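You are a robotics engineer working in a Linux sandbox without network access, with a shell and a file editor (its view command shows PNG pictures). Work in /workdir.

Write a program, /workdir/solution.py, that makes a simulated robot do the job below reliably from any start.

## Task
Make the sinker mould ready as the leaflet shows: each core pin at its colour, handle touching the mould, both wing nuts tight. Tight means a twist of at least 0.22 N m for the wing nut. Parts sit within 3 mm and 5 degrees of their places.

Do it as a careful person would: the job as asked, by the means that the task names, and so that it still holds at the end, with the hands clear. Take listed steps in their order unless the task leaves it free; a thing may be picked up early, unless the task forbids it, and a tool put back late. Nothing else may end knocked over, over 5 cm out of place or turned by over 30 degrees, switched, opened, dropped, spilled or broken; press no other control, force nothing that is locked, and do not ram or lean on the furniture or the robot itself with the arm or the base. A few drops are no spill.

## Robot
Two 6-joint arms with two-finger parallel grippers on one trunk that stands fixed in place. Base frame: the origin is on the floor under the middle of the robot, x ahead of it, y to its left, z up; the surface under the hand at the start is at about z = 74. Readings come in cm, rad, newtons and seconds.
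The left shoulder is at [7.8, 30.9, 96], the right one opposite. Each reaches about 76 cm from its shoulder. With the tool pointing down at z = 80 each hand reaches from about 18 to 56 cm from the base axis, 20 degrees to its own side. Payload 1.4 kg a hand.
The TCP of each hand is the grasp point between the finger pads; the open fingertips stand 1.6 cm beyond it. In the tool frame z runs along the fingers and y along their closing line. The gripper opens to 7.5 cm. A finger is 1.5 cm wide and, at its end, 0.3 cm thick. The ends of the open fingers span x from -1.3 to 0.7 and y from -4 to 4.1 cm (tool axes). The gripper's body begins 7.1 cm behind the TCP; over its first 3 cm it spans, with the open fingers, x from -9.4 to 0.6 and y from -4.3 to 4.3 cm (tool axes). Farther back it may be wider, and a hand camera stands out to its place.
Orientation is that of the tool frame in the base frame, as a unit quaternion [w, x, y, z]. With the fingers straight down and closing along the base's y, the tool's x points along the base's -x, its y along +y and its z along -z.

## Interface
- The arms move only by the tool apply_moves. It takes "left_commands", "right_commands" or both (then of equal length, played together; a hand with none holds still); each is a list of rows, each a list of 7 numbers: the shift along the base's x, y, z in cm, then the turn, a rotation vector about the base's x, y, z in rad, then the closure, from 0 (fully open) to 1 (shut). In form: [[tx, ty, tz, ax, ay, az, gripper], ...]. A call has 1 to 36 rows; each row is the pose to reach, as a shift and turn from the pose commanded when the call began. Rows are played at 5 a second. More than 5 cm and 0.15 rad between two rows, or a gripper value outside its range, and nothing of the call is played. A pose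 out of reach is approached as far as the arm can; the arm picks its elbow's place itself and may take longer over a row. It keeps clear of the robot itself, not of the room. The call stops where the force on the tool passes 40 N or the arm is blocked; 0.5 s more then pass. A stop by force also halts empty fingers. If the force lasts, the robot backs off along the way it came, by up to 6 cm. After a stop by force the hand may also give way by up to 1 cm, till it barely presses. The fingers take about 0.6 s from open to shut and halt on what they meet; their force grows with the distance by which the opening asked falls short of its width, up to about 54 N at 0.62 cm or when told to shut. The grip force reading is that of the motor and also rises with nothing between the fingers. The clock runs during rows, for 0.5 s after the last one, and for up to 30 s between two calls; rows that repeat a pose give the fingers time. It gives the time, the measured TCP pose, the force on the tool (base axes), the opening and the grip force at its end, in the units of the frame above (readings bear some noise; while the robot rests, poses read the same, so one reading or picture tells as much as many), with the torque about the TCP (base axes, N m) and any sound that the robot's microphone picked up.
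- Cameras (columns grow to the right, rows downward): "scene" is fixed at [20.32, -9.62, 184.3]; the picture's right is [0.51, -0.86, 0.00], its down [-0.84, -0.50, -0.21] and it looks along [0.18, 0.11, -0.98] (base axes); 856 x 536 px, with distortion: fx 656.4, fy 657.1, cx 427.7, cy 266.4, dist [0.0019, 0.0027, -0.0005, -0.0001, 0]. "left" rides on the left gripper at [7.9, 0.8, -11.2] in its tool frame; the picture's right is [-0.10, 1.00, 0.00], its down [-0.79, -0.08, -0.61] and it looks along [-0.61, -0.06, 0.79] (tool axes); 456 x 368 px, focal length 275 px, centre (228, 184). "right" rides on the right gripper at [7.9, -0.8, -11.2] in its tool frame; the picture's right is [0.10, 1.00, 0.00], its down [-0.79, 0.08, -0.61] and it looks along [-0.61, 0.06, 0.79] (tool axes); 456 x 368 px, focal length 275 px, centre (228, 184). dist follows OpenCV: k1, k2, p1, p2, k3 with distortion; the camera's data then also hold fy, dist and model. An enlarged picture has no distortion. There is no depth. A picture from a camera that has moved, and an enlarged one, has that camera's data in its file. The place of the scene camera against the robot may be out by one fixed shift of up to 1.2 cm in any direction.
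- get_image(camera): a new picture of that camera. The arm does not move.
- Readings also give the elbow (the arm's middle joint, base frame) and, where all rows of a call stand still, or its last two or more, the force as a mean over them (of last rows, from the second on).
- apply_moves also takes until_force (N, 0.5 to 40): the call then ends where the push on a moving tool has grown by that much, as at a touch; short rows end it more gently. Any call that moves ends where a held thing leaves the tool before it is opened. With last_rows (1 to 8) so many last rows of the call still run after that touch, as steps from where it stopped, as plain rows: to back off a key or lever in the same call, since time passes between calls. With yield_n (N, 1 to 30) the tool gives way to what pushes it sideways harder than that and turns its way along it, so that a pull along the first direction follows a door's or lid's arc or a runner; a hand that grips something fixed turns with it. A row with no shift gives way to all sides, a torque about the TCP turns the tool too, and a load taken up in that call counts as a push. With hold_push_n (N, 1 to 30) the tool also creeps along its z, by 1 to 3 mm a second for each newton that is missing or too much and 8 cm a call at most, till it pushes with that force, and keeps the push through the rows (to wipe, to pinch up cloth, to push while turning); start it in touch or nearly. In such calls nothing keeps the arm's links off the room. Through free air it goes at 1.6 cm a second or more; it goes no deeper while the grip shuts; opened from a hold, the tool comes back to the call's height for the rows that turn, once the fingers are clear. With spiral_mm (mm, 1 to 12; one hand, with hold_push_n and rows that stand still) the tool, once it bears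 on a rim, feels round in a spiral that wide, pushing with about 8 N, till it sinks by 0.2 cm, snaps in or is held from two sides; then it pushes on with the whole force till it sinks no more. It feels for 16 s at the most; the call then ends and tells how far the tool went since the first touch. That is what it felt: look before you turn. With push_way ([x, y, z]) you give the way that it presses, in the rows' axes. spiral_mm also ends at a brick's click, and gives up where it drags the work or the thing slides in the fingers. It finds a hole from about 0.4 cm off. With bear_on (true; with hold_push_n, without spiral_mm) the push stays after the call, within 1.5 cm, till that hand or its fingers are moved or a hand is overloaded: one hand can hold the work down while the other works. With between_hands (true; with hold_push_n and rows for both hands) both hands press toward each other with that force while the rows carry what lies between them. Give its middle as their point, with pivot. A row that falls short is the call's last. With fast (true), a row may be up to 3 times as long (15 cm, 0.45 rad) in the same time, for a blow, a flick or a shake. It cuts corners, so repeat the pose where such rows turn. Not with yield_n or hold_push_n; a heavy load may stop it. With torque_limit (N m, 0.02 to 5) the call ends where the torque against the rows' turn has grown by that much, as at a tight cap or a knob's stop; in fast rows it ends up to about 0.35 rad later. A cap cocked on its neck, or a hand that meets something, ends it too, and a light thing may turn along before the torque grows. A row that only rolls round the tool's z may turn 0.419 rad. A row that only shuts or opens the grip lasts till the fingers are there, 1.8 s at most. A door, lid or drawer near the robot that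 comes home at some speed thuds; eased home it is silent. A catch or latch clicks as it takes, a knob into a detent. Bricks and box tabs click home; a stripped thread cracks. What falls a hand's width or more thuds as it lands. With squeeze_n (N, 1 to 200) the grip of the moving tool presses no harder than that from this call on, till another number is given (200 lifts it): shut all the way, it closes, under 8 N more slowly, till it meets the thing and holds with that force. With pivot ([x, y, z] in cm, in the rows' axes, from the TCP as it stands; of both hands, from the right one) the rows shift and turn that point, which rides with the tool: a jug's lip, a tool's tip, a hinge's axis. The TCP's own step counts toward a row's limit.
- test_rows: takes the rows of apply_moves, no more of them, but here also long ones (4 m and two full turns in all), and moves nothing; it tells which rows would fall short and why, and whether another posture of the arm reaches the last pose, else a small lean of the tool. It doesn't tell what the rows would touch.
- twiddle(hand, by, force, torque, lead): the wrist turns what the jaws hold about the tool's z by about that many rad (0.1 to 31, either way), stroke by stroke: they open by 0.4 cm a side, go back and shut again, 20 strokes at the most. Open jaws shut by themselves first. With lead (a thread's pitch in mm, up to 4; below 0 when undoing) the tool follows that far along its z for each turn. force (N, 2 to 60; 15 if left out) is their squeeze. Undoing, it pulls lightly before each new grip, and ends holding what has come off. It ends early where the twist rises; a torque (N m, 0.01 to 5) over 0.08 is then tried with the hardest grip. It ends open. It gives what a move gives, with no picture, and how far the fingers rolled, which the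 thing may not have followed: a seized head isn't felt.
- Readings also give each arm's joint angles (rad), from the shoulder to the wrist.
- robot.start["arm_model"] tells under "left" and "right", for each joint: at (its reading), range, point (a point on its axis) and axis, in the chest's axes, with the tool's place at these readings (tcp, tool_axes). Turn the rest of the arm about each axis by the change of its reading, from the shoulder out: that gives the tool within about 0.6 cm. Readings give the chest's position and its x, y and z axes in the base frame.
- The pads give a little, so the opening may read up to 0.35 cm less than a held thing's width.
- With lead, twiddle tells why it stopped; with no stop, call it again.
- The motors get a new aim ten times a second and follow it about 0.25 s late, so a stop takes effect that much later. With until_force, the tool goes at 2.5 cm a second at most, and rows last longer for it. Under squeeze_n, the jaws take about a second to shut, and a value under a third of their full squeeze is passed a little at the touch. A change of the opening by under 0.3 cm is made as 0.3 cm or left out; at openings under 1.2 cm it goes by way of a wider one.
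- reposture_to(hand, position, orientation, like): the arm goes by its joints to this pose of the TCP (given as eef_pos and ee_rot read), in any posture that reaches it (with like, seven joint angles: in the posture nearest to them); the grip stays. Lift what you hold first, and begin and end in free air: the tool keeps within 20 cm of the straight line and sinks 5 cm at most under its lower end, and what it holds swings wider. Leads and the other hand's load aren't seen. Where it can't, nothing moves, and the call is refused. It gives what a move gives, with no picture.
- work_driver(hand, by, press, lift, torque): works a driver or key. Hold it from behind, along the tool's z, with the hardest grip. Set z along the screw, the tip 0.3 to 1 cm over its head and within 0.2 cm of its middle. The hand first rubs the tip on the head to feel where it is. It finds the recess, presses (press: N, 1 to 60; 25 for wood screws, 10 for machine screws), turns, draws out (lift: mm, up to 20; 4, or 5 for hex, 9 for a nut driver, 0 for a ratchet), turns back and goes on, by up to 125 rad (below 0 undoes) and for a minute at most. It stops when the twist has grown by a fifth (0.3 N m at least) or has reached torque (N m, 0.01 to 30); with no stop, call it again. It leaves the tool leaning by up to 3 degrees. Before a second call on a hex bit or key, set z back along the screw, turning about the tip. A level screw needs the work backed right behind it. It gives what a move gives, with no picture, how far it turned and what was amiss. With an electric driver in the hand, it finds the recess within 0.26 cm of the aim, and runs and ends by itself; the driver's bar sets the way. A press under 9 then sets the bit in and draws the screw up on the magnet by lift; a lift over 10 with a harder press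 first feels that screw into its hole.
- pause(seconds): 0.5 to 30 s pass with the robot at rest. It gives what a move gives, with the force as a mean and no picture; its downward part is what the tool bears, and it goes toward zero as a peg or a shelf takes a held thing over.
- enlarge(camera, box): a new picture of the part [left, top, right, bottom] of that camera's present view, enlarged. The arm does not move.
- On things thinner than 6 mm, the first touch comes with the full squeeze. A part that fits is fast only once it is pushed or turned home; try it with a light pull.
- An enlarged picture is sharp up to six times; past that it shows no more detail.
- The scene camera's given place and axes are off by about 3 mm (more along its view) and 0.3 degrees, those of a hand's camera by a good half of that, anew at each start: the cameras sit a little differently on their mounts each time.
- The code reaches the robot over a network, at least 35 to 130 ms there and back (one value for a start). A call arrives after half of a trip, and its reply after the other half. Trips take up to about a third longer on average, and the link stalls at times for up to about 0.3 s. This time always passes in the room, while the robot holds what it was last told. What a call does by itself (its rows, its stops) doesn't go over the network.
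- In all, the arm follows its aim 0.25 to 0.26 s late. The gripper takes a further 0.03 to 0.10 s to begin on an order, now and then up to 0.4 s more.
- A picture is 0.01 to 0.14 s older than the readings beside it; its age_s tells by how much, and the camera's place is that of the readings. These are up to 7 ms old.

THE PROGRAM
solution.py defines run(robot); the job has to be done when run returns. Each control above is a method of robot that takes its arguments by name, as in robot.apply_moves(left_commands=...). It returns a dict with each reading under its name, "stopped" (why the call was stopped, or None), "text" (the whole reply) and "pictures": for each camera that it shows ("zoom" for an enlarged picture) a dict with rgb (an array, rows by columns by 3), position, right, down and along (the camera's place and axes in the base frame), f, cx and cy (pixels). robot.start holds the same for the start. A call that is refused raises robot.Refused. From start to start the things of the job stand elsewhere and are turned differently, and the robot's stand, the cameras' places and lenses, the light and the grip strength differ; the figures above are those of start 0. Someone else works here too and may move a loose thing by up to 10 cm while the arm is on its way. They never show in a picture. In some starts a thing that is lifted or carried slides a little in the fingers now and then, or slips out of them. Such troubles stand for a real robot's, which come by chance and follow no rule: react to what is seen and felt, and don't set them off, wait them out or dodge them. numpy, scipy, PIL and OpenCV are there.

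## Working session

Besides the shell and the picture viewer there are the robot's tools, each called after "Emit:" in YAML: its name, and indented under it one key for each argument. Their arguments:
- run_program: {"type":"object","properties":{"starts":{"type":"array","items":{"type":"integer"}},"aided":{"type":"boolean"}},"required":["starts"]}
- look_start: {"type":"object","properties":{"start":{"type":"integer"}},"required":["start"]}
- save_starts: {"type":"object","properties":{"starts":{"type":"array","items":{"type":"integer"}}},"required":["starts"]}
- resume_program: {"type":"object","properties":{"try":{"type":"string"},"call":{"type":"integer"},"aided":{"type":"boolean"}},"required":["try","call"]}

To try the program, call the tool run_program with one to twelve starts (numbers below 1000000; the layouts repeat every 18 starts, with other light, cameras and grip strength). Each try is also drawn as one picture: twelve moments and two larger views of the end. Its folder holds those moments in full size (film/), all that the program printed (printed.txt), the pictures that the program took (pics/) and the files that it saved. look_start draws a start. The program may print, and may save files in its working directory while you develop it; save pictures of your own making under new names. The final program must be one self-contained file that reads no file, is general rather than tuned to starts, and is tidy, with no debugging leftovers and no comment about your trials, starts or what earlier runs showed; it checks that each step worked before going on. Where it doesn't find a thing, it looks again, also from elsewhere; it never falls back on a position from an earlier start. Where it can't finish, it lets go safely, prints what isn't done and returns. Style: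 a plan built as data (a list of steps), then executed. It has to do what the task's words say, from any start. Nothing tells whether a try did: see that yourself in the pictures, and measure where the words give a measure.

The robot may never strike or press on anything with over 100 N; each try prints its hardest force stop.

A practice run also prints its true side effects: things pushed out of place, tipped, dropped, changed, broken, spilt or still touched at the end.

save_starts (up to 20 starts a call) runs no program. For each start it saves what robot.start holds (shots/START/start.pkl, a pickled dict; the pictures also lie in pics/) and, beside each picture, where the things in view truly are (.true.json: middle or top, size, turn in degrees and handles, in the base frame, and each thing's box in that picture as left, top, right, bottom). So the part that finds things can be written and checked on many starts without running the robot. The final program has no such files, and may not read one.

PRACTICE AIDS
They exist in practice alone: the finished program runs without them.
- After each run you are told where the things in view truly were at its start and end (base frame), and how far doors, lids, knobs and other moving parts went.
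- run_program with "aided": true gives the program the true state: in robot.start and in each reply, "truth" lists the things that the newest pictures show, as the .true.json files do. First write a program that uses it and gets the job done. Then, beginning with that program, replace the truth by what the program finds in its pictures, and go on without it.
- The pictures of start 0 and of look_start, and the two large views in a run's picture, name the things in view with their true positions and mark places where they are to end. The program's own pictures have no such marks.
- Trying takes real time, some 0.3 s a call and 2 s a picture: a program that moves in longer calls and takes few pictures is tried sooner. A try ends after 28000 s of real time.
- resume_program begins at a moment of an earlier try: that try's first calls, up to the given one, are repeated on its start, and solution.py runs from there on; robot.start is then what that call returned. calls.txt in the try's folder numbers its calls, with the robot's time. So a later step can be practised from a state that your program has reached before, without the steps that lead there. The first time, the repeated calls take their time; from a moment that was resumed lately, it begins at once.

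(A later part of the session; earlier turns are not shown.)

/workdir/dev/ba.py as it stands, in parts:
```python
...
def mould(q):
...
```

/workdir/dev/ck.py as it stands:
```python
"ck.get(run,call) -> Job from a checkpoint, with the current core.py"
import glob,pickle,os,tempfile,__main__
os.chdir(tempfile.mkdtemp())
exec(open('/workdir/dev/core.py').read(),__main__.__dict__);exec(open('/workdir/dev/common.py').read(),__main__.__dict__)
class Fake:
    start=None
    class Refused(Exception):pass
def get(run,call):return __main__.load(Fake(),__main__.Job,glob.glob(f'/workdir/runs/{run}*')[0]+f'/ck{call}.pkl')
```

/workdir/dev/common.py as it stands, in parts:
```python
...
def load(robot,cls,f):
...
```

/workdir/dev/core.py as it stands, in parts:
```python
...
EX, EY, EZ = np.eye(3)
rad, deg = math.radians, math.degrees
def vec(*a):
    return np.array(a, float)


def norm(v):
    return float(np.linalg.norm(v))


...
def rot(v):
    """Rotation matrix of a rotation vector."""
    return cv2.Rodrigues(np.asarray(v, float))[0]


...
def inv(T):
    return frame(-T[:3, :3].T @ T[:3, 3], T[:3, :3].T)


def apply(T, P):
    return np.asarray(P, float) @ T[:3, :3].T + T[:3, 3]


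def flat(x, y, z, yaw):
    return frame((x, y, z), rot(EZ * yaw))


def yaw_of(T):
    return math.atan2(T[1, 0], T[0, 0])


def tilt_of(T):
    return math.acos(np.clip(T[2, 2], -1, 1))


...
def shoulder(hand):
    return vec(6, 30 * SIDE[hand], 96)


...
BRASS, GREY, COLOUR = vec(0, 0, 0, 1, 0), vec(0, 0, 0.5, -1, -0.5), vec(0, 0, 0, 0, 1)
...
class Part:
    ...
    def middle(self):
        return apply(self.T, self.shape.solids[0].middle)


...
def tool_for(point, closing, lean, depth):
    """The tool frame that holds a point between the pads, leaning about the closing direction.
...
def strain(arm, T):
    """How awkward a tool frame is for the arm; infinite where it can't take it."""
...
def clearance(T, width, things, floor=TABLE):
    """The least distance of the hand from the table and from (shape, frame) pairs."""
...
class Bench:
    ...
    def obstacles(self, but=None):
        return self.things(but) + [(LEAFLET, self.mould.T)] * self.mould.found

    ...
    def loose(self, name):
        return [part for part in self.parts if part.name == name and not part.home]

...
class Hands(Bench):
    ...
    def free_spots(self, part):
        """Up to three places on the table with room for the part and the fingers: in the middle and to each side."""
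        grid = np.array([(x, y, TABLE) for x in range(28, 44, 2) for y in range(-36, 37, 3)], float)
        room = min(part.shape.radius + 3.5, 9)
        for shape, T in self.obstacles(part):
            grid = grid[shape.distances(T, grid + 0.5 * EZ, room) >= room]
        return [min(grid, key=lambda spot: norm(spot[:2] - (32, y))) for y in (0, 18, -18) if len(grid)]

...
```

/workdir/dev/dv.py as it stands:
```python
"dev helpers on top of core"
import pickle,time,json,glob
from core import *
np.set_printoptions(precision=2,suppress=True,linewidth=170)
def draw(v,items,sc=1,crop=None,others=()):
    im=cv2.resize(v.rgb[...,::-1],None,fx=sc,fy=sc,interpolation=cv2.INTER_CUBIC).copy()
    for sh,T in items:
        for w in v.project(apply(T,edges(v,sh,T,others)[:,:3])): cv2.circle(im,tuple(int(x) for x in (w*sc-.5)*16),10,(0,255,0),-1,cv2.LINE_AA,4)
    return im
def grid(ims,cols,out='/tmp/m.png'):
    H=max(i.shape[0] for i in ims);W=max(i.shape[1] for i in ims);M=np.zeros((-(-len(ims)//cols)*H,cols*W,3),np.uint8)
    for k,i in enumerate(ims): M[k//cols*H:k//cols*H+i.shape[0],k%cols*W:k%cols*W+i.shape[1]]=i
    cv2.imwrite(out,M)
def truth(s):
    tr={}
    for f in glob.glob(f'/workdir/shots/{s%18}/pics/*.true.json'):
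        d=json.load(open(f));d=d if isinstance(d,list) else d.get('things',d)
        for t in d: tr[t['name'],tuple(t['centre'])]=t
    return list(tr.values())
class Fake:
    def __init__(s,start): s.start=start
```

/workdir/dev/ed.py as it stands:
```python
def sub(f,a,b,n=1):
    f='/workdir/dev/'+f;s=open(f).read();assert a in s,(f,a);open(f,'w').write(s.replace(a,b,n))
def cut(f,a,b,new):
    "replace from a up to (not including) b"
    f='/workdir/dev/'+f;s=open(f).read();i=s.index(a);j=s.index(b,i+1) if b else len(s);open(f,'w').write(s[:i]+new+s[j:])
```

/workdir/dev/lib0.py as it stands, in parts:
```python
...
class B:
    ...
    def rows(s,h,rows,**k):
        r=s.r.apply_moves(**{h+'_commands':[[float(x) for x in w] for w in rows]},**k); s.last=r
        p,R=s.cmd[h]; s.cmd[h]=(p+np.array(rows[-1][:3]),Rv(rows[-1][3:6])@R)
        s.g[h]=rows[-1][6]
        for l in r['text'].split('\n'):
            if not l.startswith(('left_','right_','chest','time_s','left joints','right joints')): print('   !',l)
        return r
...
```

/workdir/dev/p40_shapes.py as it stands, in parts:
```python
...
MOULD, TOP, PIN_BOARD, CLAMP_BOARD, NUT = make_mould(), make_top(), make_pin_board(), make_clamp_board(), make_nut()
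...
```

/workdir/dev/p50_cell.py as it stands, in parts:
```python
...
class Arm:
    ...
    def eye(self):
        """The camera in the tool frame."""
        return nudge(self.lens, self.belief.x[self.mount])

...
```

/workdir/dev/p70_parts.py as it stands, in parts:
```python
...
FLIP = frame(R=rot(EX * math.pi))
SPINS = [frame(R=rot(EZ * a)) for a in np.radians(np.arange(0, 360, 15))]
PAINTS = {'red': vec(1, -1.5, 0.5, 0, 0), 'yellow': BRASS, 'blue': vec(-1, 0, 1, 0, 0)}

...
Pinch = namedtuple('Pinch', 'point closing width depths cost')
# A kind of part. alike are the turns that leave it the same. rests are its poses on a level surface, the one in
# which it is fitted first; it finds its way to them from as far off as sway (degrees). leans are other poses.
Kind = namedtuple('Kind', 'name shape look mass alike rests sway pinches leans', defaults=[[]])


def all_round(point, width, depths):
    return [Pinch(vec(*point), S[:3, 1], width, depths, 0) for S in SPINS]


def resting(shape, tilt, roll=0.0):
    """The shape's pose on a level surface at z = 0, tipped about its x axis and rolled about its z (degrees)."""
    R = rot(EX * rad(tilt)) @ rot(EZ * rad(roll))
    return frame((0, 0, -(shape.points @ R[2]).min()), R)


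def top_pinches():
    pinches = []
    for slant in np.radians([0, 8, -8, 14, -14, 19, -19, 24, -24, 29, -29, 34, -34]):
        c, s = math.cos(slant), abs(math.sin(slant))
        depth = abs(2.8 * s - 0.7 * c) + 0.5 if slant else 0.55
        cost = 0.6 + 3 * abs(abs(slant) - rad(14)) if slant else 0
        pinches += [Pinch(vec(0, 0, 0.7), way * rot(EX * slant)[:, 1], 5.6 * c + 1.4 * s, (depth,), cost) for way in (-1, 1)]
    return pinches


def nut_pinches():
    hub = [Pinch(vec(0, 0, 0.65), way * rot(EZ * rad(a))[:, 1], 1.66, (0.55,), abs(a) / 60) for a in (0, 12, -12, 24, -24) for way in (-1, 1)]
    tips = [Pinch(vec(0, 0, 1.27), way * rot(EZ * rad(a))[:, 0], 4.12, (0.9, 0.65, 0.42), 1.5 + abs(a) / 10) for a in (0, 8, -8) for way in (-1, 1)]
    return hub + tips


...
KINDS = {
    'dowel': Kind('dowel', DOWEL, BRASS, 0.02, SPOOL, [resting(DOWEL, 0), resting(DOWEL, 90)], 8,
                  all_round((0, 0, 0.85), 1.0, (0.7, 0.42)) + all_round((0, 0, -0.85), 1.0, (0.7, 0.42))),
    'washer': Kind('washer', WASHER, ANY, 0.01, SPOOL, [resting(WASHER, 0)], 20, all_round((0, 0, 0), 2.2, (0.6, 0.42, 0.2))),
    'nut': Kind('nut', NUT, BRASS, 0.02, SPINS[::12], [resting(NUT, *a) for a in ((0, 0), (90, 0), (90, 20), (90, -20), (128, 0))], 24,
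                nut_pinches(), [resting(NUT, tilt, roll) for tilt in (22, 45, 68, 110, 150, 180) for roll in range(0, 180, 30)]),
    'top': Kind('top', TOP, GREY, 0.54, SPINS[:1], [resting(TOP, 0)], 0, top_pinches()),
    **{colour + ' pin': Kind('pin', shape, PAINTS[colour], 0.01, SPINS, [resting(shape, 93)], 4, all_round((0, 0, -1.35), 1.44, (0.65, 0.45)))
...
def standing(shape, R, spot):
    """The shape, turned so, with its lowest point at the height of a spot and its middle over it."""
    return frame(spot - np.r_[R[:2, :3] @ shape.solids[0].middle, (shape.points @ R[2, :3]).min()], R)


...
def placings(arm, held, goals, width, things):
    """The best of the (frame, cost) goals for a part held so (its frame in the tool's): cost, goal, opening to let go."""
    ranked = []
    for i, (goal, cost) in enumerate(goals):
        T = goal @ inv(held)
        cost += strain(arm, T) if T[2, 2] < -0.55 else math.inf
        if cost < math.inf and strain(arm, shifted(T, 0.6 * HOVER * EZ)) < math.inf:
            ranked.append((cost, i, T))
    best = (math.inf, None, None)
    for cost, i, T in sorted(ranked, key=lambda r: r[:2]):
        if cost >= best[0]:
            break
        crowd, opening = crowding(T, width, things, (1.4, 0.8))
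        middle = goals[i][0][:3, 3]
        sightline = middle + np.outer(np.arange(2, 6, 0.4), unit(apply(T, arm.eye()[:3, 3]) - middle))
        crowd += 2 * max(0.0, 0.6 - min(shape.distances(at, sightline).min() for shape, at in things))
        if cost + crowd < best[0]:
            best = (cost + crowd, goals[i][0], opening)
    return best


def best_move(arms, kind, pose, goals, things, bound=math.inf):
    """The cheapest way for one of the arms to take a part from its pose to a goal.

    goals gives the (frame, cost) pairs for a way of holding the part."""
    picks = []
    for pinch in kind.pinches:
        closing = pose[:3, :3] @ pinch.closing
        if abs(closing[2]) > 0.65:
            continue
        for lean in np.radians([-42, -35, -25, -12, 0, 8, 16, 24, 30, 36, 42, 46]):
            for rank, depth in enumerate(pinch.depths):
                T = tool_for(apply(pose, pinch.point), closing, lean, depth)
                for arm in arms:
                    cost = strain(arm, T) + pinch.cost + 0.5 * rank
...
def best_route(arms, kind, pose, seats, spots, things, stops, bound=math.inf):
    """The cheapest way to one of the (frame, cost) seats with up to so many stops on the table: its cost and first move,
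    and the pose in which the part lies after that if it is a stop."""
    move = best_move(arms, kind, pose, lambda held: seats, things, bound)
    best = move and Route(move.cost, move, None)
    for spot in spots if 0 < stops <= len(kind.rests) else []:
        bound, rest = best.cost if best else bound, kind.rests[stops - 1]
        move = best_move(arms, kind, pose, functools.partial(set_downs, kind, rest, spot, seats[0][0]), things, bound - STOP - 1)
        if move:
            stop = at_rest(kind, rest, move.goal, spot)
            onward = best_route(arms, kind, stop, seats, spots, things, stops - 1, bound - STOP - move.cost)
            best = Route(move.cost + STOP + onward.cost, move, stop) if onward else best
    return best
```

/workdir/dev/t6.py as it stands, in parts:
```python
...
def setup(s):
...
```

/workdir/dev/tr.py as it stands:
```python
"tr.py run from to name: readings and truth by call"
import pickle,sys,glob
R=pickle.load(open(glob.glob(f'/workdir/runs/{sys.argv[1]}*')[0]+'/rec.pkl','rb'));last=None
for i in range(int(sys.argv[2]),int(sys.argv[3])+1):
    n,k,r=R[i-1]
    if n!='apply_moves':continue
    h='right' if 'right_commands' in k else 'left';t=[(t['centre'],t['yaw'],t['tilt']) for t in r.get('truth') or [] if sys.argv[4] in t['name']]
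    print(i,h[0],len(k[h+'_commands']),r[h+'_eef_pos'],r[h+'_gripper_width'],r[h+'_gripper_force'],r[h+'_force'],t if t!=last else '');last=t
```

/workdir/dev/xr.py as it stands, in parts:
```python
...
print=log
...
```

```bash
cd /workdir/dev; ./r tr.py 029_start17 903 914 "wing nut" | cut -c1-200; cat pc.py; ./r pc.py 029_start17 2 906 907 912 913
```

```text
903 l 3 [47.41, 17.08, 82.7] 1.57 57.2 [-3.4, 1.2, -0.3] [([39.1, -26.8, 75.0], 50.0, 0), ([47.5, 17.4, 82.0], -16.0, 1)]
904 l 3 [47.28, 17.12, 82.53] 1.57 57.1 [3.4, -1.0, -0.2] [([39.1, -26.8, 75.0], 50.0, 0), ([47.3, 17.5, 81.8], -16.0, 1)]
908 l 6 [47.26, 17.12, 82.38] 1.57 57.0 [1.1, 0.3, 2.1] [([39.1, -26.8, 75.0], 50.0, 0), ([47.3, 17.5, 81.7], -16.0, 1)]
909 l 30 [46.88, 17.73, 81.99] 1.57 56.6 [0.6, 0.5, 3.3] [([39.1, -26.8, 75.0], 50.0, 0), ([46.9, 18.2, 81.3], -16.0, 1)]
910 l 30 [46.46, 18.36, 81.54] 1.57 57.0 [-6.9, 3.4, 1.5] [([39.1, -26.8, 75.0], 50.0, 0), ([46.5, 18.8, 80.8], -15.0, 3)]
914 l 1 [46.44, 18.45, 81.58] 1.57 57.1 [-4.1, 2.0, -1.2] 
"pc.py run cols call... : montage of the pictures taken at (or just before) these calls"
import glob,cv2,sys,os
from dv import grid
d=glob.glob(f'/workdir/runs/{sys.argv[1]}*')[0];calls=open(d+'/calls.txt').read().split('\n')
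P=sorted((f for f in glob.glob(d+'/pics/*.png') if '/000_' not in f),key=lambda f:int(os.path.basename(f).split('_')[0]))
idx=[i+1 for i,l in enumerate(calls) if 'get_image' in l or 'enlarge' in l][-len(P):];ims=[]
for c in sys.argv[3:]:
    if c[0]=='o':im=cv2.imread(sorted(f for f in glob.glob(d+'/ov/*.jpg') if int(os.path.basename(f)[:4])<=int(c[1:]))[-1])[:,-456:].copy()
    else:
        k=max(i for i,x in enumerate(idx) if x<=int(c));im=cv2.imread(P[k]);cv2.putText(im,str(idx[k]),(3,15),0,.5,(0,255,255),1)
    ims.append(im)
grid(ims,int(sys.argv[2]))
```

View /tmp/m.png

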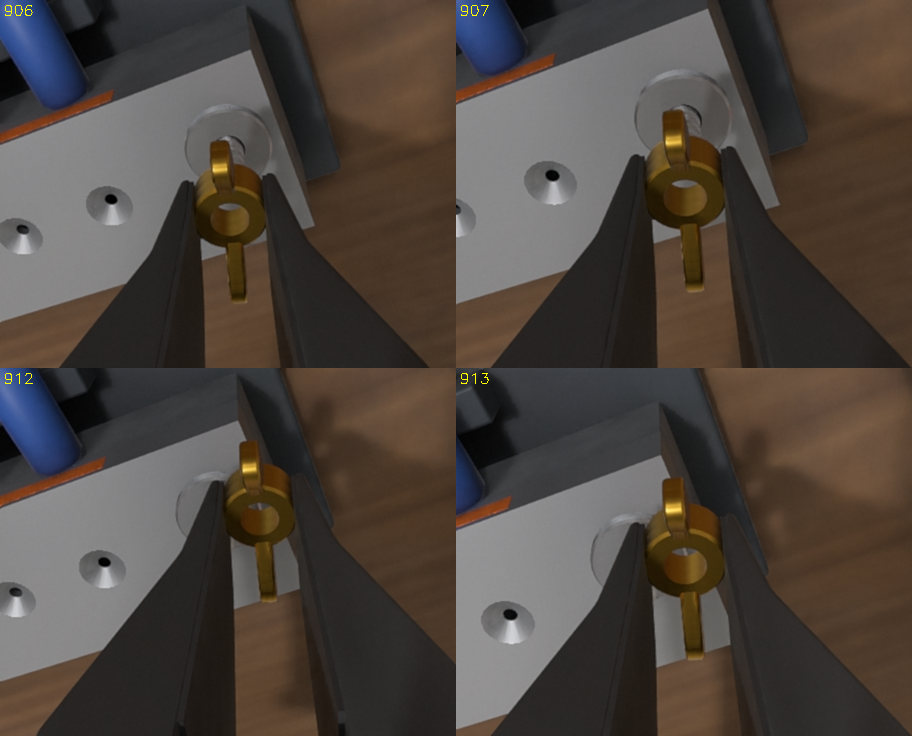

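```bash
cd /workdir/dev; W=200 N=34 ./L 029_start8 557 626 '> pick|miss pin|miss dowel|miss [a-z]* pin'; ./r pc.py 029_start8 3 614 615 o615 621 622 o622
```

```text
[557 373s]   sight q 0.99 n 71 [-0.06 -0.03  0.04] [-0.4  0.8  0.2] sd [0.08 0.05 0.07]
[557 373s] CHECKPOINT before top on the mould
[558 373s]   fix mould left q 0.97 n 261 [-0.01 -0.02 -0.01] [-0.04  0.02  0.03]
[561 374s]   fix mould left q 0.97 n 217 [-0.18 -0.18 -0.03] [ 0.05  0.1  -0.29]
[562 375s]   sight q 0.95 n 67 [-0.   -0.   -0.03] [0.5 1.4 0. ] sd [0.06 0.02 0.08]
[563 375s]   sight q 0.99 n 74 [-0.02 -0.01 -0.03] [1.1 0.3 0.3] sd [0.03 0.05 0.04]
[564 375s]   sight q 0.92 n 71 [-0.01 -0.05  0.04] [ 0.4 -0.  -0.2] sd [0.04 0.03 0.08]
[565 376s]   sight q 0.99 n 69 [-0.    0.    0.01] [ 0.4  1.3 -0.9] sd [0.04 0.04 0.07]
[566 376s]   sight q 0.96 n 97 [-0.03 -0.01  0.02] [-1.7  1.2 -1.2] sd [0.03 0.05 0.06]
[567 377s]   sight q 0.97 n 93 [-0.02 -0.01  0.02] [ 1.2  0.8 -0.9] sd [0.03 0.05 0.05]
[568 377s]   sight q 0.72 n 60 [-0.02 -0.01  0.03] [ 0.6 -0.2  0.2] sd [0.03 0.05 0.05]
[569 377s]   sight q 0.85 n 39 [-0.02 -0.01  0.04] [0.1 0.3 0.1] sd [0.23 0.06 0.05]
[569 382s] < plan_route top [ 56.6 -27.8  76.9] tilt 0 yaw -65 right cost 1.8 lean 0 w 5.6 open 7.5 rel 7.0 goal lean 0 goal lean 0 stop [ 30. -18.  74.] cpu 4
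[572 386s]   fix clamp board right q 1.00 n 46 [-0.   -0.13 -0.06] [-0.21 -0.01 -0.14]
[572 386s]   sight q 0.99 n 292 [ 0.04 -0.11  0.03] [-0.2 -0.1 -0.3] sd [0.02 0.03 0.06]
[574 387s]   fix clamp board right none 39
[574 387s]   fix mould right none 0
[574 387s]   fix pin board right none 0
[574 387s]   sight q 0.97 n 248 [-0.02  0.09  0.01] [ 0.2  0.1 -0. ] sd [0.02 0.02 0.05]
[576 388s]   fix clamp board right none 21
[576 388s]   fix mould right none 0
[576 388s]   fix pin board right none 0
[576 388s]   sight q 0.96 n 207 [ 0.01 -0.01 -0.01] [ 0.1  0.  -0. ] sd [0.02 0.02 0.04]
[580 391s]   fix clamp board right none 39
[580 391s]   fix mould right none 0
[580 391s]   fix pin board right none 0
[580 391s]   sight q 0.92 n 170 [0.01 0.02 0.01] [ 0.2 -0.1  1.3] sd [0.02 0.01 0.04]
[580 391s]   sight q 0.92 n 170 [0.   0.02 0.02] [ 0.1 -0.1  1.3] sd [0.03 0.02 0.04]
[580 391s] < pick w 5.6 held [0.04 0.02 1.7 ] vs plan [ 0.04  0.02 -0.05  0.   -0.    0.02] 
[582 394s]   fix clamp board right none 16
[582 394s]   fix mould right none 0
[582 394s]   fix pin board right none 0
[582 394s]   sight q 0.94 n 175 [-0.  0.  0.] [-0. -0. -0.] sd [0.02 0.01 0.03]
[582 394s]   sight q 0.94 n 175 [-0.    0.    0.01] [-0. -0.  0.] sd [0.03 0.02 0.04]
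```

View /tmp/m.png

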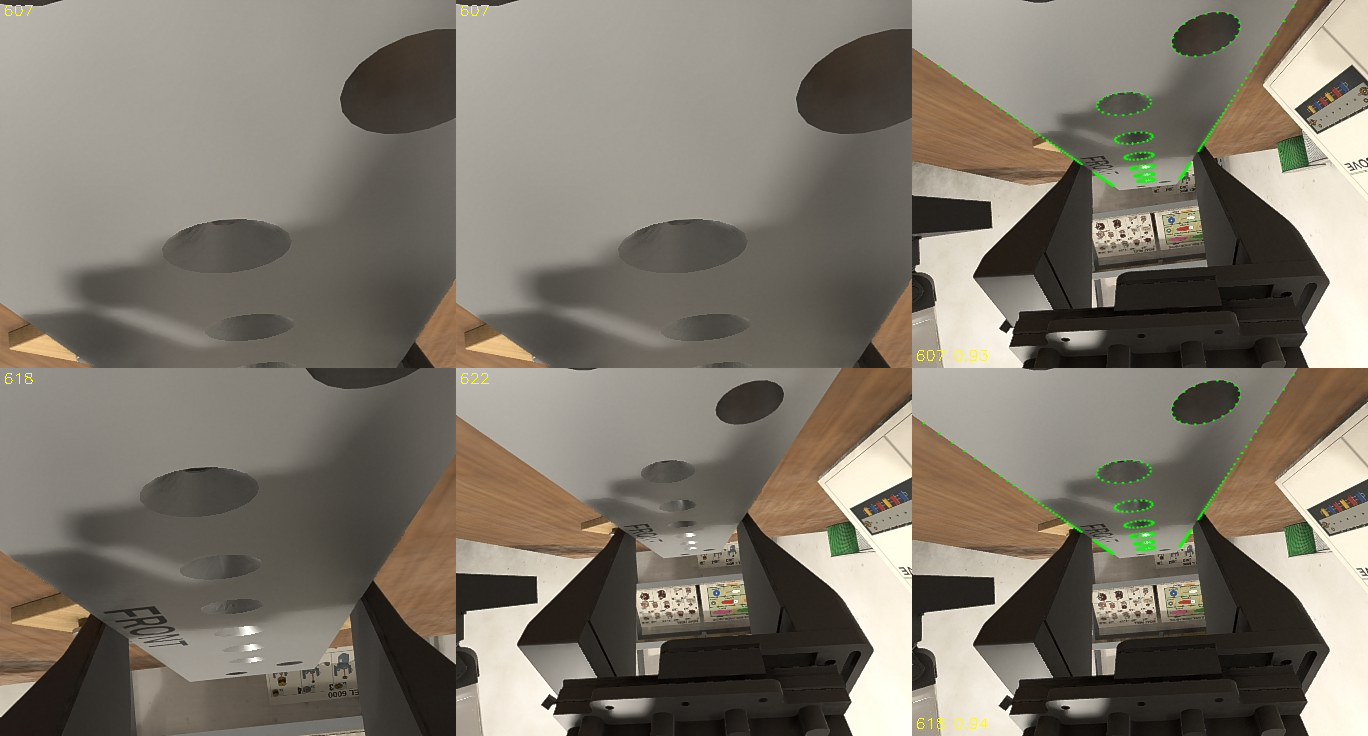

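```bash
cd /workdir/dev; sed -n '/^class Fixture/,/^def /p' p60_find.py; cat dbg.py
```

```text
class Fixture:
    """Something that stands flat on the table, and whose place is part of the belief."""

    def __init__(self, belief, name, shape, z):
        self.belief, self.name, self.shape, self.z = belief, name, shape, z
        self.found = self.closed = False
        self.place = belief.add(np.zeros(3), [20, 20, 0.5])

    @property
    def T(self):
        x, y, yaw = self.belief.x[self.place]
        return flat(x, y, self.z, yaw)

    def forget(self, T):
        """Starts afresh from a rough place."""
        self.belief.fade(self.place, 0, vec(10, 10, 0.3))
        self.belief.x[self.place] = T[0, 3], T[1, 3], yaw_of(T)

    def appearance(self, arm, assumed):
        """Where it should appear to the arm's camera, if that is drawn at an assumed frame; and its slope."""
        camera, A = arm.camera_slope()
        T, shift = self.T, assumed @ inv(camera)
        A = -carried(T[:3, 3] - camera[:3, 3]) @ A
        A[[0, 1, 5], range(self.place.start, self.place.stop)] = 1
        return shift @ T, turned_by(shift) @ A

    def doubt(self, arm, point):
        """How unsure the camera's pose against this fixture is, as the spread of a thing at a point."""
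        T, A = self.appearance(arm, arm.camera())
        A = carried(point - T[:3, 3]) @ A
        return A @ self.belief.P @ A.T + spread_of(0.04, 0.2)

    def measure(self, arm, views, others):
        """The best fit in pictures that the arm took from where it is, or None. The search widens while the fit is poor."""
        camera = arm.camera()
        views = [view.moved(camera) for view in views]
        T, A = self.appearance(arm, camera)
        spread = A @ self.belief.P @ A.T + spread_of(0.03, 0.1)
        shape, others = (CLOSED_MOULD, [other for other in others if other[0] is not TOP]) if self.closed else (self.shape, others)
        E = edges(views[0], shape, T, others)
        if len(E) < 40:
            return None

        def search(reach, turn, spread):
            start = slide(views[0], shape, T @ flat(0, 0, 0, rad(turn)), reach, others, max(1.0, reach / 16))[0]
            start = fit(views[:1], shape, T, spread, others, (8, 6, 4, 3), start).T
            return fit(views, shape, T, spread, others, (4, 3, 2), start)

        J = motion(views[0], T, E)
        doubt = math.sqrt(((J @ spread) * J).sum(1).mean())
        best = fit(views, shape, T, spread, others, (4, 3, 2)) if doubt < 2 else None
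        if best is None or best.quality < 0.7:
            second = search(np.clip(3 * doubt, 8, 24), 0, spread + spread_of(0.1, 0.2))
            best = second if best is None or second.quality > best.quality + 0.03 else best
        if (doubt > 4 or best.quality < 0.65) and len(E) > 120:
            wide = [search(reach, turn, spread + spread_of(2, 3)) for reach in (24, 64) for turn in (0, 5, -5)]
            best = max([best] + [f for f in wide if f.quality > 0.85], key=lambda f: f.count * f.quality)
        return best if best.quality > (0.8 if doubt > 4 else 0.55) else None

    def accept(self, arm, fitted):
        """Takes a fit into the belief, which gives way if the fit is far from all that it held likely."""
        camera = arm.camera()
        T, A = self.appearance(arm, camera)
        miss, spread = gap(fitted.T, T), A @ self.belief.P @ A.T + spread_of(0.12, 0.4)
        if miss @ np.linalg.solve(np.eye(6) + fitted.information @ spread, fitted.information @ miss) > 30:
            self.belief.loosen(arm.offset, rad(1.5))
            self.belief.loosen(self.place, vec(norm(miss[:3]), norm(miss[:3]), norm(miss[3:])))
        self.belief.update(lambda: self.appearance(arm, camera), fitted)
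        self.found = True


def spots(view, hidden, look):
# development hooks: everything verbose goes to log.txt, overlays to ov/
import os,builtins
LOG=open('log.txt','w');T0=time.time();STATE={'calls':0,'ov':0,'truth':[],'rec':[]}
def log(*a): builtins.print(f"[{STATE['calls']} {time.time()-T0:.0f}s]",*a,file=LOG,flush=True)
def hook(robot):
    pickle.dump(robot.start,open('start.pkl','wb'));os.makedirs('ov',exist_ok=True);STATE['truth0']=robot.start.get('truth');STATE['mould']=([t for t in STATE['truth0'] or [] if t['name']=='sinker mould'] or [dict(centre=(50,0),yaw=-90)])[0]
    for name in('apply_moves','get_image','enlarge','reposture_to','pause','twiddle'):
        def wrap_(f,name=name):
            def g(**k):
                r=f(**k);STATE['calls']+=1
                if r.get('truth'):
                    STATE['truth']=r['truth']
                    for t in r['truth']:
                        if t['name']=='sinker mould':STATE['mould']=t
                ex=[l for l in r['text'].split('\n') if l and not l.startswith(('left_','right_','chest','time_s','left joints','right joints'))]
                if ex and name not in('get_image','enlarge'): log('  !',name,' / '.join(ex)[:300])
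                STATE['rec'].append((name,k,{a:b for a,b in r.items() if a not in('text','pictures')}))
                return r
            return g
        setattr(robot,name,wrap_(getattr(robot,name)))
def overlay(views,shape,T,others,tag):
    ims=[]
    for v in views:
        im=v.rgb[...,::-1].copy()
        for w in v.project(apply(T,edges(v,shape,T,others)[:,:3])): cv2.circle(im,tuple(int(x) for x in (w-.5)*16),9,(0,255,0),-1,cv2.LINE_AA,4)
        ims.append(im)
    STATE['ov']+=1;im=np.hstack(ims);cv2.putText(im,f"{STATE['calls']} {tag}",(3,360),0,.5,(0,255,255),1)
    cv2.imwrite(f"ov/{STATE['calls']:04d}_{STATE['ov']:03d}.jpg",im,[cv2.IMWRITE_JPEG_QUALITY,90])
_measure=Fixture.measure
def measure(self,arm,views,others):
    f=_measure(self,arm,views,others)
    if f:
        d=gap(f.T,self.T);log('  fix',self.name,arm.hand,f'q {f.quality:.2f} n {f.count}',d[:3],np.degrees(d[3:]))
        overlay([v.moved(arm.camera()) for v in views],CLOSED_MOULD if self.closed else self.shape,f.T,[o for o in others if not(self.closed and o[0] is TOP)],f'{self.name} {f.quality:.2f}')
    else:log('  fix',self.name,arm.hand,'none',len(edges(views[0].moved(arm.camera()),self.shape,self.T,others)))
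    return f
Fixture.measure=measure
_loosen=Belief.loosen
def loosen(self,part,sigma):
    if part.stop-part.start==3 and np.max(sigma)<9:log('SURPRISE',part,sigma)
    _loosen(self,part,sigma)
Belief.loosen=loosen
def finish():
    pickle.dump(STATE['rec'],open('rec.pkl','wb'));builtins.print('calls',STATE['calls'],'real %.0f s'%(time.time()-T0),'cpu %.0f'%time.process_time())
_sight=sight
QUIET=[False]
def sight(view,others,shape,T,spread,reach=0.0):
    s=_sight(view,others,shape,T,spread,reach)
    if not QUIET[0]:
        d=gap(s.T,T);log(f'  sight q {s.quality:.2f} n {s.count}',d[:3],np.degrees(d[3:]).round(1),'sd',np.sqrt(np.diag(s.spread))[:3]);overlay([view],shape,s.T,others,f'{s.quality:.2f}')
    return s
_rec=Bench.recognise
def recognise(self,point,names):
    QUIET[0]=True;V=[];z={h:a.zoom for h,a in self.arms.items()}
    for h,a in self.arms.items(): a.zoom=lambda *x,h=h:(V.append(z[h](*x)),V[-1])[1]
    t=time.process_time()
    try:p=_rec(self,point,names)
    finally:
        QUIET[0]=False
        for a in self.arms.values(): del a.zoom
    log('recognise',point,'->',p and (p.name,p.middle(),round(deg(tilt_of(p.T))),round(deg(yaw_of(p.T)))),'cpu %.1f'%(time.process_time()-t))
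    V=V or [self.active.wide.moved(self.active.camera())]
    overlay(V,p.shape if p else DOWEL,p.T if p else frame(point),[],p.name if p else 'none')
    return p
Bench.recognise=recognise
def true_parts(B,names=None):
    "compare with truth in the mould's frame"
    tr=STATE['truth'];m=[t for t in tr if t['name']=='sinker mould']
    return [(t['name'],t['centre'],t['yaw'],t['tilt']) for t in tr if not names or any(n in t['name'] for n in names)]
```

```bash
cd /workdir/dev; cat > t23.py <<'E'
from dv import *
import sys,glob
for run in sys.argv[1:]:
    d=glob.glob(f'/workdir/runs/{run}')[0];R=pickle.load(open(d+'/rec.pkl','rb'))
    for i,(n,k,r) in enumerate(R):
        if r.get('stopped') and 'torque' not in r['stopped']:
            h='right' if 'right_commands' in k or k.get('hand')=='right' else 'left';j=r[h+'_joint angles'];p=R[i-1][2]
            print(i+1,n[:5],h[0],len(k.get(h+'_commands',[])),r['stopped'][:18],r['stopped'][30:50],'pos',p[h+'_eef_pos'],'->',r[h+'_eef_pos'],'q2 %.0f q3 %.0f'%(deg(j[3])-90,deg(j[4])-90),'F',p[h+'_force'],r[h+'_force'],'w',r[h+'_gripper_width'])
E
./r t23.py 029_start15 029_start12 029_start8; W=200 N=14 ./L 029_start15 760 803 '  (fix|sight)|> pick|miss'; W=200 N=14 ./L 029_start8 1258 1345 '  (fix|sight)|> pick|miss'
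```

```text
802 apply r 3 stopped in row 1 (  the force on the to pos [54.82, -9.99, 81.42] -> [54.31, -10.16, 80.66] q2 -67 q3 -18 F [-32.5, -13.1, -4.9] [0.3, 0.1, -0.8] w 2.15
803 apply r 11 stopped in row 5 (  the force on the to pos [54.31, -10.16, 80.66] -> [52.72, -10.84, 79.73] q2 -67 q3 -14 F [0.3, 0.1, -0.8] [3.1, 1.3, 0.1] w 2.15
[760 518s] CHECKPOINT before right washer on its stud
[761 519s] < plan_route washer [ 53.4 -24.1  76.1] tilt 0 yaw -89 right cost 1.1 lean 16 w 2.2 open 4.6 rel 3.6 goal lean 0 goal lean 16 stop None 
[782 527s] < pick w 2.15 held [0.22 0.01 1.27] vs plan [ 0.12  0.01  0.14 -0.   -0.06  0.  ] 
[802 543s]   ! apply_moves stops so far: 1, the hardest at 40 N / stopped in row 1 (right hand): the force on the tool passed its limit at 40 N (the readings are from after the stop); the commanded po
[802 543s] X align Stopped('stopped in row 1 (right hand): the force on the tool passed its limit at 40 N (the readings are from after the stop); the commanded pose is now the measured one')
[802 543s] X engage Stopped('stopped in row 1 (right hand): the force on the tool passed its limit at 40 N (the readings are from after the stop); the commanded pose is now the measured one')
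[802 543s] right washer on its stud: stopped in row 1 (right hand): the force on the tool passed its limit at 40 N (the readings are from after the stop); the commanded pose is now the measured one
[803 544s]   ! apply_moves stops so far: 2, the hardest at 40 N / stopped in row 5 (right hand): the force on the tool passed its limit at 40 N (the readings are from after the stop); the commanded po
[1258 881s] CHECKPOINT before right nut on its stud
[1260 887s] < plan_route nut [ 52.5 -47.3  75. ] tilt 128 yaw 10 right cost 5.5 lean 8 w 4.1 open 6.5 rel 5.5 goal lean 0 goal lean 34 stop [31.73 17.53 74.83] cpu 5
[1280 895s] < pick w 3.95 held [1.07 0.01 0.49] vs plan [ 0.09  0.01  0.16  0.01 -0.04 -0.01] 
[1292 903s] < set_down ['nut [31.9 18.  74.8] tilt 90 yaw 148'] 
[1292 903s] < plan_route nut [31.9 18.  74.8] tilt 90 yaw 148 left cost 7.2 lean 42 w 4.1 open 6.5 rel 5.5 goal lean 0 goal lean 48 stop None 
[1311 912s] < pick w 3.95 held [ 0.71 -0.02  2.11] vs plan [ 0.08 -0.02 -0.05  0.01  0.04 -0.01] 
[1328 920s] < align [11.4  -0.52  3.7 ] z-axis [ 0.   -0.01  1.  ] F [ 2.8 -2.5 -0.2] [([11.43, -0.4, 4.6], 1, -38)] 
[1330 923s]   ! apply_moves stopped in row 10 (left hand): the held thing left the tool; the commanded pose is now the measured one
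[1330 923s] X engage Stopped('stopped in row 10 (left hand): the held thing left the tool; the commanded pose is now the measured one')
[1330 923s] right nut on its stud: stopped in row 10 (left hand): the held thing left the tool; the commanded pose is now the measured one
[1333 935s]   ! apply_moves stops so far: 1, the hardest at 55 N / stopped in row 20 (left hand): the force on the tool passed its limit at 55 N (the readings are from after the stop); the commanded p
[1333 935s] X set_down Stopped('stopped in row 20 (left hand): the force on the tool passed its limit at 55 N (the readings are from after the stop); the commanded pose is now the measured one')
[1333 935s] X put_aside Stopped('stopped in row 20 (left hand): the force on the tool passed its limit at 55 N (the readings are from after the stop); the commanded pose is now the measured one')
[1343 943s] recognise [32.07 17.55 78.96] -> None cpu 4.1Traceback (most recent call last):
  File "/workdir/dev/t23.py", line 8, in <module>
    print(i+1,n[:5],h[0],len(k.get(h+'_commands',[])),r['stopped'][:18],r['stopped'][30:50],'pos',p[h+'_eef_pos'],'->',r[h+'_eef_pos'],'q2 %.0f q3 %.0f'%(deg(j[3])-90,deg(j[4])-90),'F',p[h+'_force'],r[h+'_force'],'w',r[h+'_gripper_width'])
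                                                                                                  ~^^^^^^^^^^^^^^
KeyError: 'right_eef_pos'
```

```bash
cd /workdir/dev; cat > t24.py <<'E'
from dv import *
import sys,glob
R=pickle.load(open(glob.glob(f'/workdir/runs/{sys.argv[1]}')[0]+'/rec.pkl','rb'))
for i in range(int(sys.argv[2]),int(sys.argv[3])+1):
    n,k,r=R[i-1]
    if n not in('apply_moves','reposture_to'):continue
    h='right' if 'right_commands' in k or k.get('hand')=='right' else 'left';j=np.degrees(r[h+'_joint angles']);rows=k.get(h+'_commands',[[0]*6])
    print(i,n[:5],h[0],len(rows),np.round(rows[-1][:6],2),r[h+'_eef_pos'],(j[[0,1,3,4,5,6]]-[0,0,90,90,90,0]).round(0),r['stopped'] and r['stopped'][:40])
E
./r t24.py 029_start16 900 912;python - <<'E'
import pickle,numpy as np
s=pickle.load(open('/workdir/shots/0/start.pkl','rb'));m=s['arm_model']['left']
print(type(m),list(m)[:9] if isinstance(m,dict) else '')
for j in m['joints']:print(np.degrees(j['range']).round(1),end=' ')
E
grep -h "out of reach" ../runs/029_start16/log.txt ../runs/029_start1/log.txt ../runs/029_start12/log.txt| sed 's/.*as far as the arm can://' | cut -c1-130 | sed -n '1,3p;8,10p;28,40p'
```

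```text
902 apply r 21 [ -3.42 -47.37  17.66   0.04  -0.13  -1.57] [26.76, -48.76, 97.22] [-41.   6.   9. -21.  -1. -10.] None
903 apply l 28 [ -0.02 -51.84 -17.6    0.88   0.72  -2.36] [31.25, -0.21, 87.69] [ 67.  57. -31.  -3.  32. -40.] None
906 apply l 17 [-0.08 -0.42 -1.54 -0.02  0.02  0.01] [32.01, 0.37, 87.84] [ 65.  57. -31.  -3.  32. -40.] None
907 apply l 3 [-0.64  1.1  -0.12  0.    0.03  0.02] [31.19, 1.79, 86.58] [ 65.  57. -26.  -4.  31. -41.] None
908 apply l 3 [-0.12 -0.37 -0.05 -0.02 -0.   -0.02] [31.26, 1.09, 87.05] [ 66.  55. -26.  -6.  31. -42.] None
909 apply l 3 [ 0.05  0.18 -0.02 -0.    0.   -0.  ] [31.29, 1.11, 86.89] [ 65.  55. -25.  -7.  31. -42.] None
910 apply l 3 [ 0.01 -0.08  0.15 -0.02 -0.   -0.02] [31.07, 1.47, 86.87] [ 66.  53. -22.  -9.  31. -43.] None
911 apply l 3 [-0.06  0.07 -0.19  0.01  0.    0.  ] [31.03, 1.32, 86.93] [ 66.  53. -22.  -9.  31. -43.] None
912 apply l 3 [ 0.02  0.02 -0.   -0.    0.    0.  ] [30.95, 1.32, 86.96] [ 66.  53. -22.  -9.  31. -43.] None
<class 'dict'> ['at', 'range', 'point', 'axis', 'slides', 'tcp', 'tool_axes']
 row 20 (row 20: joint 4 at its end (1 is at the shoulder); short by 1.3 cm and 0.035 rad)
 row 1 (row 1: joint 4 at its end (1 is at the shoulder); short by 5.8 cm and 0.122 rad)
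 row 1 (row 1: joint 4 at its end (1 is at the shoulder); short by 4.4 cm and 0.052 rad)
 row 1 (row 1: the arm would meet the robot's body; short by 5.5 cm and 0.384 rad)
 row 1 (row 1: the arm would meet the robot's body; short by 6.3 cm and 0.349 rad)
 row 1 (row 1: the arm would meet the robot's body; short by 5.7 cm and 0.384 rad)
 row 5 (row 5: joint 4 at its end (1 is at the shoulder); short by 0.6 cm and 0.0 rad)
 row 13 (row 13: joint 4 at its end (1 is at the shoulder); short by 0.3 cm and 0.14 rad) / stops so far: 1, the hardest at 40 N
 row 1 (row 1: joint 4 at its end (1 is at the shoulder); short by 1.3 cm and 0.332 rad) / stops so far: 1, the hardest at 40 N
 row 1 (row 1: joint 4 at its end (1 is at the shoulder); short by 2.8 cm and 0.332 rad) / stops so far: 1, the hardest at 40 N
 row 1 (row 1: joint 4 at its end (1 is at the shoulder); short by 1.8 cm and 0.14 rad) / stops so far: 1, the hardest at 40 N
 row 2 (row 2: joint 4 at its end (1 is at the shoulder); short by 2.6 cm and 0.157 rad) / stops so far: 1, the hardest at 40 N
 row 1 (row 1: joint 4 at its end (1 is at the shoulder); short by 6.1 cm and 0.244 rad) / stops so far: 1, the hardest at 40 N
 row 8 (row 8: joint 4 at its end (1 is at the shoulder); short by 0.7 cm and 0.0 rad) / stops so far: 1, the hardest at 40 NTraceback (most recent call last):
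  File "<stdin>", line 4, in <module>
KeyError: 'joints'
```

```bash
cd /workdir/dev; cat > t25.py <<'E'
import ck
B=ck.get('029_start17',942)
import pickle
s=pickle.load(open('/workdir/shots/0/start.pkl','rb'));print(np.degrees(s['arm_model']['left']['range']).round(1).tolist())
for p in B.loose('nut'):
    print(p.middle(),p.T[:3,3],deg(tilt_of(p.T)),deg(yaw_of(p.T)),'in board',apply(inv(B.clamp_board.T),p.T[:3,3]),'in mould',apply(inv(B.mould.T),p.T[:3,3]),B.free_spots(p))
    things=B.obstacles(p)
    for pinch in p.kind.pinches:
        closing=p.T[:3,:3]@pinch.closing;o=[]
        if abs(closing[2])>.65:continue
        for lean in np.radians([-35,-12,0,16,30]):
            T=tool_for(apply(p.T,pinch.point),closing,lean,pinch.depths[-1])
            o.append('%.1f/%.1f/%.2f/%.2f'%(min(strain(a,T) for a in B.arms.values()),clearance(T,pinch.width+.2,[(NUT,p.T)],0),clearance(T,pinch.width+1.1,things),clearance(T,pinch.width+1.1,[])))
        if pinch.cost in(0,1.5,.4):print(pinch.width,closing,o)
E
./r t25.py; grep -n "recognise" ../runs/029_start17/log.txt | head -4 | cut -c1-200; python - <<'E'
import pickle
s=pickle.load(open('/workdir/runs/029_start17/start.pkl','rb'))
for t in s['truth']:
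    if 'nut' in t['name'] or 'clamp' in t['name']:print({k:t[k] for k in('name','centre','yaw','tilt')})
E
```

```text
[[-148.0, 173.0], [-88.0, 118.0], [0.0, 0.0], [2.0, 175.0], [-88.0, 88.0], [2.0, 178.0], [-118.0, 118.0]]
[ 38.51 -26.97  74.53] [ 38.49 -26.97  73.99] 1.8769288528043468 49.03097376333726 in board [  0.58 -10.03  -0.01] in mould [33.06 -7.52 -3.01] [array([32.,  0., 74.]), array([32., 18., 74.]), array([ 32., -18.,  74.])]
1.66 [ 0.75 -0.66 -0.02] ['inf/0.1/-0.37/0.05', 'inf/0.1/-0.31/0.06', 'inf/0.1/-0.30/0.06', 'inf/0.1/-0.27/0.06', 'inf/0.1/-0.28/0.06']
1.66 [-0.75  0.66  0.02] ['1.1/0.1/-0.62/0.05', '0.1/0.1/-0.53/0.06', '0.0/0.1/-0.49/0.06', '0.3/0.1/-0.44/0.06', '1.0/0.1/-0.38/0.06']
1.66 [ 0.96 -0.29 -0.03] ['1.9/0.0/-0.32/0.04', '0.9/0.0/-0.36/0.04', '0.9/-0.0/-0.39/0.04', 'inf/0.1/-0.37/0.04', 'inf/0.1/-0.37/0.04']
1.66 [-0.96  0.29  0.03] ['1.3/0.0/-0.58/0.04', '0.2/0.0/-0.50/0.04', '0.1/0.0/-0.42/0.04', '0.4/0.1/-0.37/0.04', '1.3/0.1/-0.33/0.04']
1.66 [ 0.42 -0.91 -0.  ] ['inf/0.0/-0.10/0.08', 'inf/0.0/0.01/0.08', 'inf/0.0/0.07/0.08', 'inf/0.1/0.07/0.08', 'inf/0.1/-0.04/0.08']
1.66 [-0.42  0.91  0.  ] ['inf/0.0/-0.57/0.08', '0.1/0.0/-0.36/0.08', '0.0/0.0/-0.37/0.08', '0.2/0.1/-0.20/0.08', '0.8/0.1/-0.16/0.08']
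4.12 [-0.66 -0.75  0.03] ['inf/0.1/-0.31/0.75', 'inf/0.1/-0.29/0.75', 'inf/0.1/-0.44/0.76', 'inf/0.1/-0.44/0.76', 'inf/0.1/-0.30/0.76']
4.12 [ 0.66  0.75 -0.03] ['1.1/0.1/-0.35/0.75', '0.2/0.1/-0.45/0.75', '0.0/0.1/-0.44/0.76', '0.3/0.1/-0.31/0.76', '1.0/0.1/-0.29/0.76']
[47.84 20.85 74.95] [47.6  20.5  75.29] 128.38446271055312 143.6985753048903 in board [-47.46  -4.68   1.29] in mould [-14.68   0.06  -1.71] [array([32.,  0., 74.]), array([32., 18., 74.]), array([ 32., -18.,  74.])]
4.12 [ 0.81 -0.59 -0.02] ['2.1/0.1/-1.45/0.01', '0.9/0.1/-0.94/0.01', '0.9/0.1/-0.74/0.02', '1.4/0.1/-0.55/0.02', 'inf/0.1/-0.39/0.02']
4.12 [-0.81  0.59  0.02] ['inf/0.1/-0.65/0.01', '0.2/0.1/-0.38/0.01', '0.1/0.1/-0.29/0.02', '0.5/0.1/-0.31/0.02', '1.3/0.1/-0.65/0.02']
79:[89 84s] recognise [69.17 31.41 73.96] -> ('dowel', array([67.4, 31.2, 75.4]), 0, 2) cpu 3.4
88:[100 98s] recognise [ 36.94 -38.74  73.96] -> ('nut', array([ 38.2 , -39.75,  74.86]), 89, -65) cpu 4.1
91:[106 111s] recognise [ 40.02 -25.66  73.96] -> ('nut', array([ 38.71, -26.89,  74.53]), 2, 49) cpu 4.3
712:[938 645s] recognise [46.83 17.24 80.04] -> ('nut', array([47.84, 20.85, 74.95]), 128, 144) cpu 4.0
{'name': 'wing nut', 'centre': [39.1, -26.8, 75.0], 'yaw': 50.0, 'tilt': 0}
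{'name': 'wing nut', 'centre': [38.1, -39.8, 74.9], 'yaw': -66.0, 'tilt': 90}
{'name': 'clamp board', 'centre': [49.1, -26.9, 75.2], 'yaw': -94.0, 'tilt': 0}
```

```bash
cd /workdir/dev; cat ed.py; cat build.py; cat > e.py <<'E'
from ed import *
f='p70_parts.py'
cut(f,"# A kind of part.","def all_round","""# A kind of part. alike are the turns that leave it the same. rests are its poses on a level surface, the one in
# which it is fitted first; it finds its way to them from as far off as sway (degrees). leans are other poses.
# It is fitted with one of its pinches; the makeshifts only serve to bring it to the table.
Kind = namedtuple('Kind', 'name shape look mass alike rests sway pinches makeshifts leans', defaults=[[], []])


""")
cut(f,"def nut_pinches","SPOOL =","""def across(point, closing, width, depths, cost):
    \"\"\"A pinch, with the hand either way round.\"\"\"
    return [Pinch(vec(*point), way * closing, width, depths, cost) for way in (-1, 1)]


def nut_kind():
    hub = [pinch for a in (0, 12, -12, 24, -24) for pinch in across((0, 0, 0.65), rot(EZ * rad(a))[:, 1], HUB, (0.55,), abs(a) / 60)]
    tips = [pinch for a in (0, 8, -8) for pinch in across((0, 0, 1.27), rot(EZ * rad(a))[:, 0], TIPS, (0.9, 0.65, 0.42), 1 + abs(a) / 10)]
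    wings = [pinch for x in (-1.75, 1.75) for pinch in across((x, 0, 1.4), EY, 0.32, (0.6,), 3)]
    rests = [resting(NUT, *turns) for turns in ((0, 0), (90, 0), (90, 20), (90, -20), (128, 0))]
    leans = [resting(NUT, tilt, roll) for tilt in (22, 45, 68, 110, 150, 180) for roll in range(0, 180, 30)]
    return Kind('nut', NUT, BRASS, 0.02, SPINS[::12], rests, 28, hub, tips + wings + across((0, 0, 0.54), EZ, 1.08, (0.5,), 3), leans)


""")
cut(f,"    'nut': Kind(","    'top': Kind","    'nut': nut_kind(),\n")
sub(f,"all_round((0, 0, -0.85), 1.0, (0.7, 0.42))),","all_round((0, 0, -0.85), 1.0, (0.7, 0.42)), across((0, 0, 0), EZ, 2.8, (0.42,), 3)),")
sub(f,"PAINTS = {","HUB, TIPS = 1.66, 4.12\nPAINTS = {")
sub(f,"pinches += [Pinch(vec(0, 0, 0.7), way * rot(EX * slant)[:, 1], 5.6 * c + 1.4 * s, (depth,), cost) for way in (-1, 1)]","pinches += across((0, 0, 0.7), rot(EX * slant)[:, 1], 5.6 * c + 1.4 * s, (depth,), cost)")
sub(f,"cost += strain(arm, T) if T[2, 2] < -0.55 else math.inf","cost += strain(arm, T) + max(0.0, deg(tilt_of(T @ FLIP)) - 38) / 3 if T[2, 2] < -0.55 else math.inf")
sub(f,"things, bound=math.inf):\n    \"\"\"The cheapest way for one","things, bound=math.inf, firm=False):\n    \"\"\"The cheapest way for one")
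sub(f,"for pinch in kind.pinches:","for pinch in kind.pinches + kind.makeshifts * (not firm):")
sub(f,"lambda held: seats, things, bound)","lambda held: seats, things, bound, firm=True)")
E
python e.py; python build.py xr.py; cat > t26.py <<'E'
from t6 import *
B=setup(16);kind=KINDS['nut'];things=[(B.mould.shape,flat(46,0,77,rad(-90)))]
for arm in [B.arms['left']]:
  for spot in (vec(32,18,74),vec(32,0,74),vec(28,0,74),vec(32,-10,74)):
    to=spot-shoulder(arm.hand);o=[]
    for yaw in range(0,360,30):
        pose=standing(NUT,rot(EZ*(math.atan2(to[1],to[0])+rad(yaw)))@kind.rests[1][:3,:3],spot)
        ms=[best_move([arm],kind,pose,functools.partial(set_downs,kind,kind.rests[0],s,np.eye(4)),things) for s in(vec(32,18,74),vec(32,0,74))]
        m=min(filter(None,ms),key=lambda m:m.cost,default=None);o.append('%4.1f'%m.cost if m else '  - ')
    print(arm.hand,spot,'r %.0f'%norm(to[:2]),*o,flush=True)
E
time ./r t26.py
```

```text
def sub(f,a,b,n=1):
    f='/workdir/dev/'+f;s=open(f).read();assert a in s,(f,a);open(f,'w').write(s.replace(a,b,n))
def cut(f,a,b,new):
    "replace from a up to (not including) b"
    f='/workdir/dev/'+f;s=open(f).read();i=s.index(a);j=s.index(b,i+1) if b else len(s);open(f,'w').write(s[:i]+new+s[j:])
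"build.py [extra dev file]: concatenates the parts into ../solution.py"
import sys,glob
s=''
for f in sorted(glob.glob('/workdir/dev/p[0-9][0-9]_*.py')):
    t=open(f).read()
    if 'p10' in f:t=t[t.index('# ---'):]
    s+=t.rstrip('\n')+('\n\n' if 'p00' in f else '\n\n\n')
s=s.rstrip('\n')+'\n'
open('/workdir/dev/core.py','w').write(s)
for f in sys.argv[1:]: s+='\n\n'+open(f).read()
open('/workdir/solution.py','w').write(s)
left [32. 18. 74.] r 29  5.1  4.9  4.8  4.8  4.8  4.9  5.1  5.2  4.9  4.7  4.9  5.2
left [32.  0. 74.] r 40  5.2  4.9  9.6  9.6  9.6  4.9  5.2  5.2  4.9  4.7  4.9  5.2
left [28.  0. 74.] r 37  5.1  4.9  7.3  9.5  7.3  4.9  5.1  5.2  4.9  4.7  4.9  5.2
left [ 32. -10.  74.] r 48  5.2 12.4   -    -    -  12.4  5.2  5.2  4.9  4.7  4.9  5.2
real	0m27.630s
user	0m27.222s
sys	0m0.147s
```

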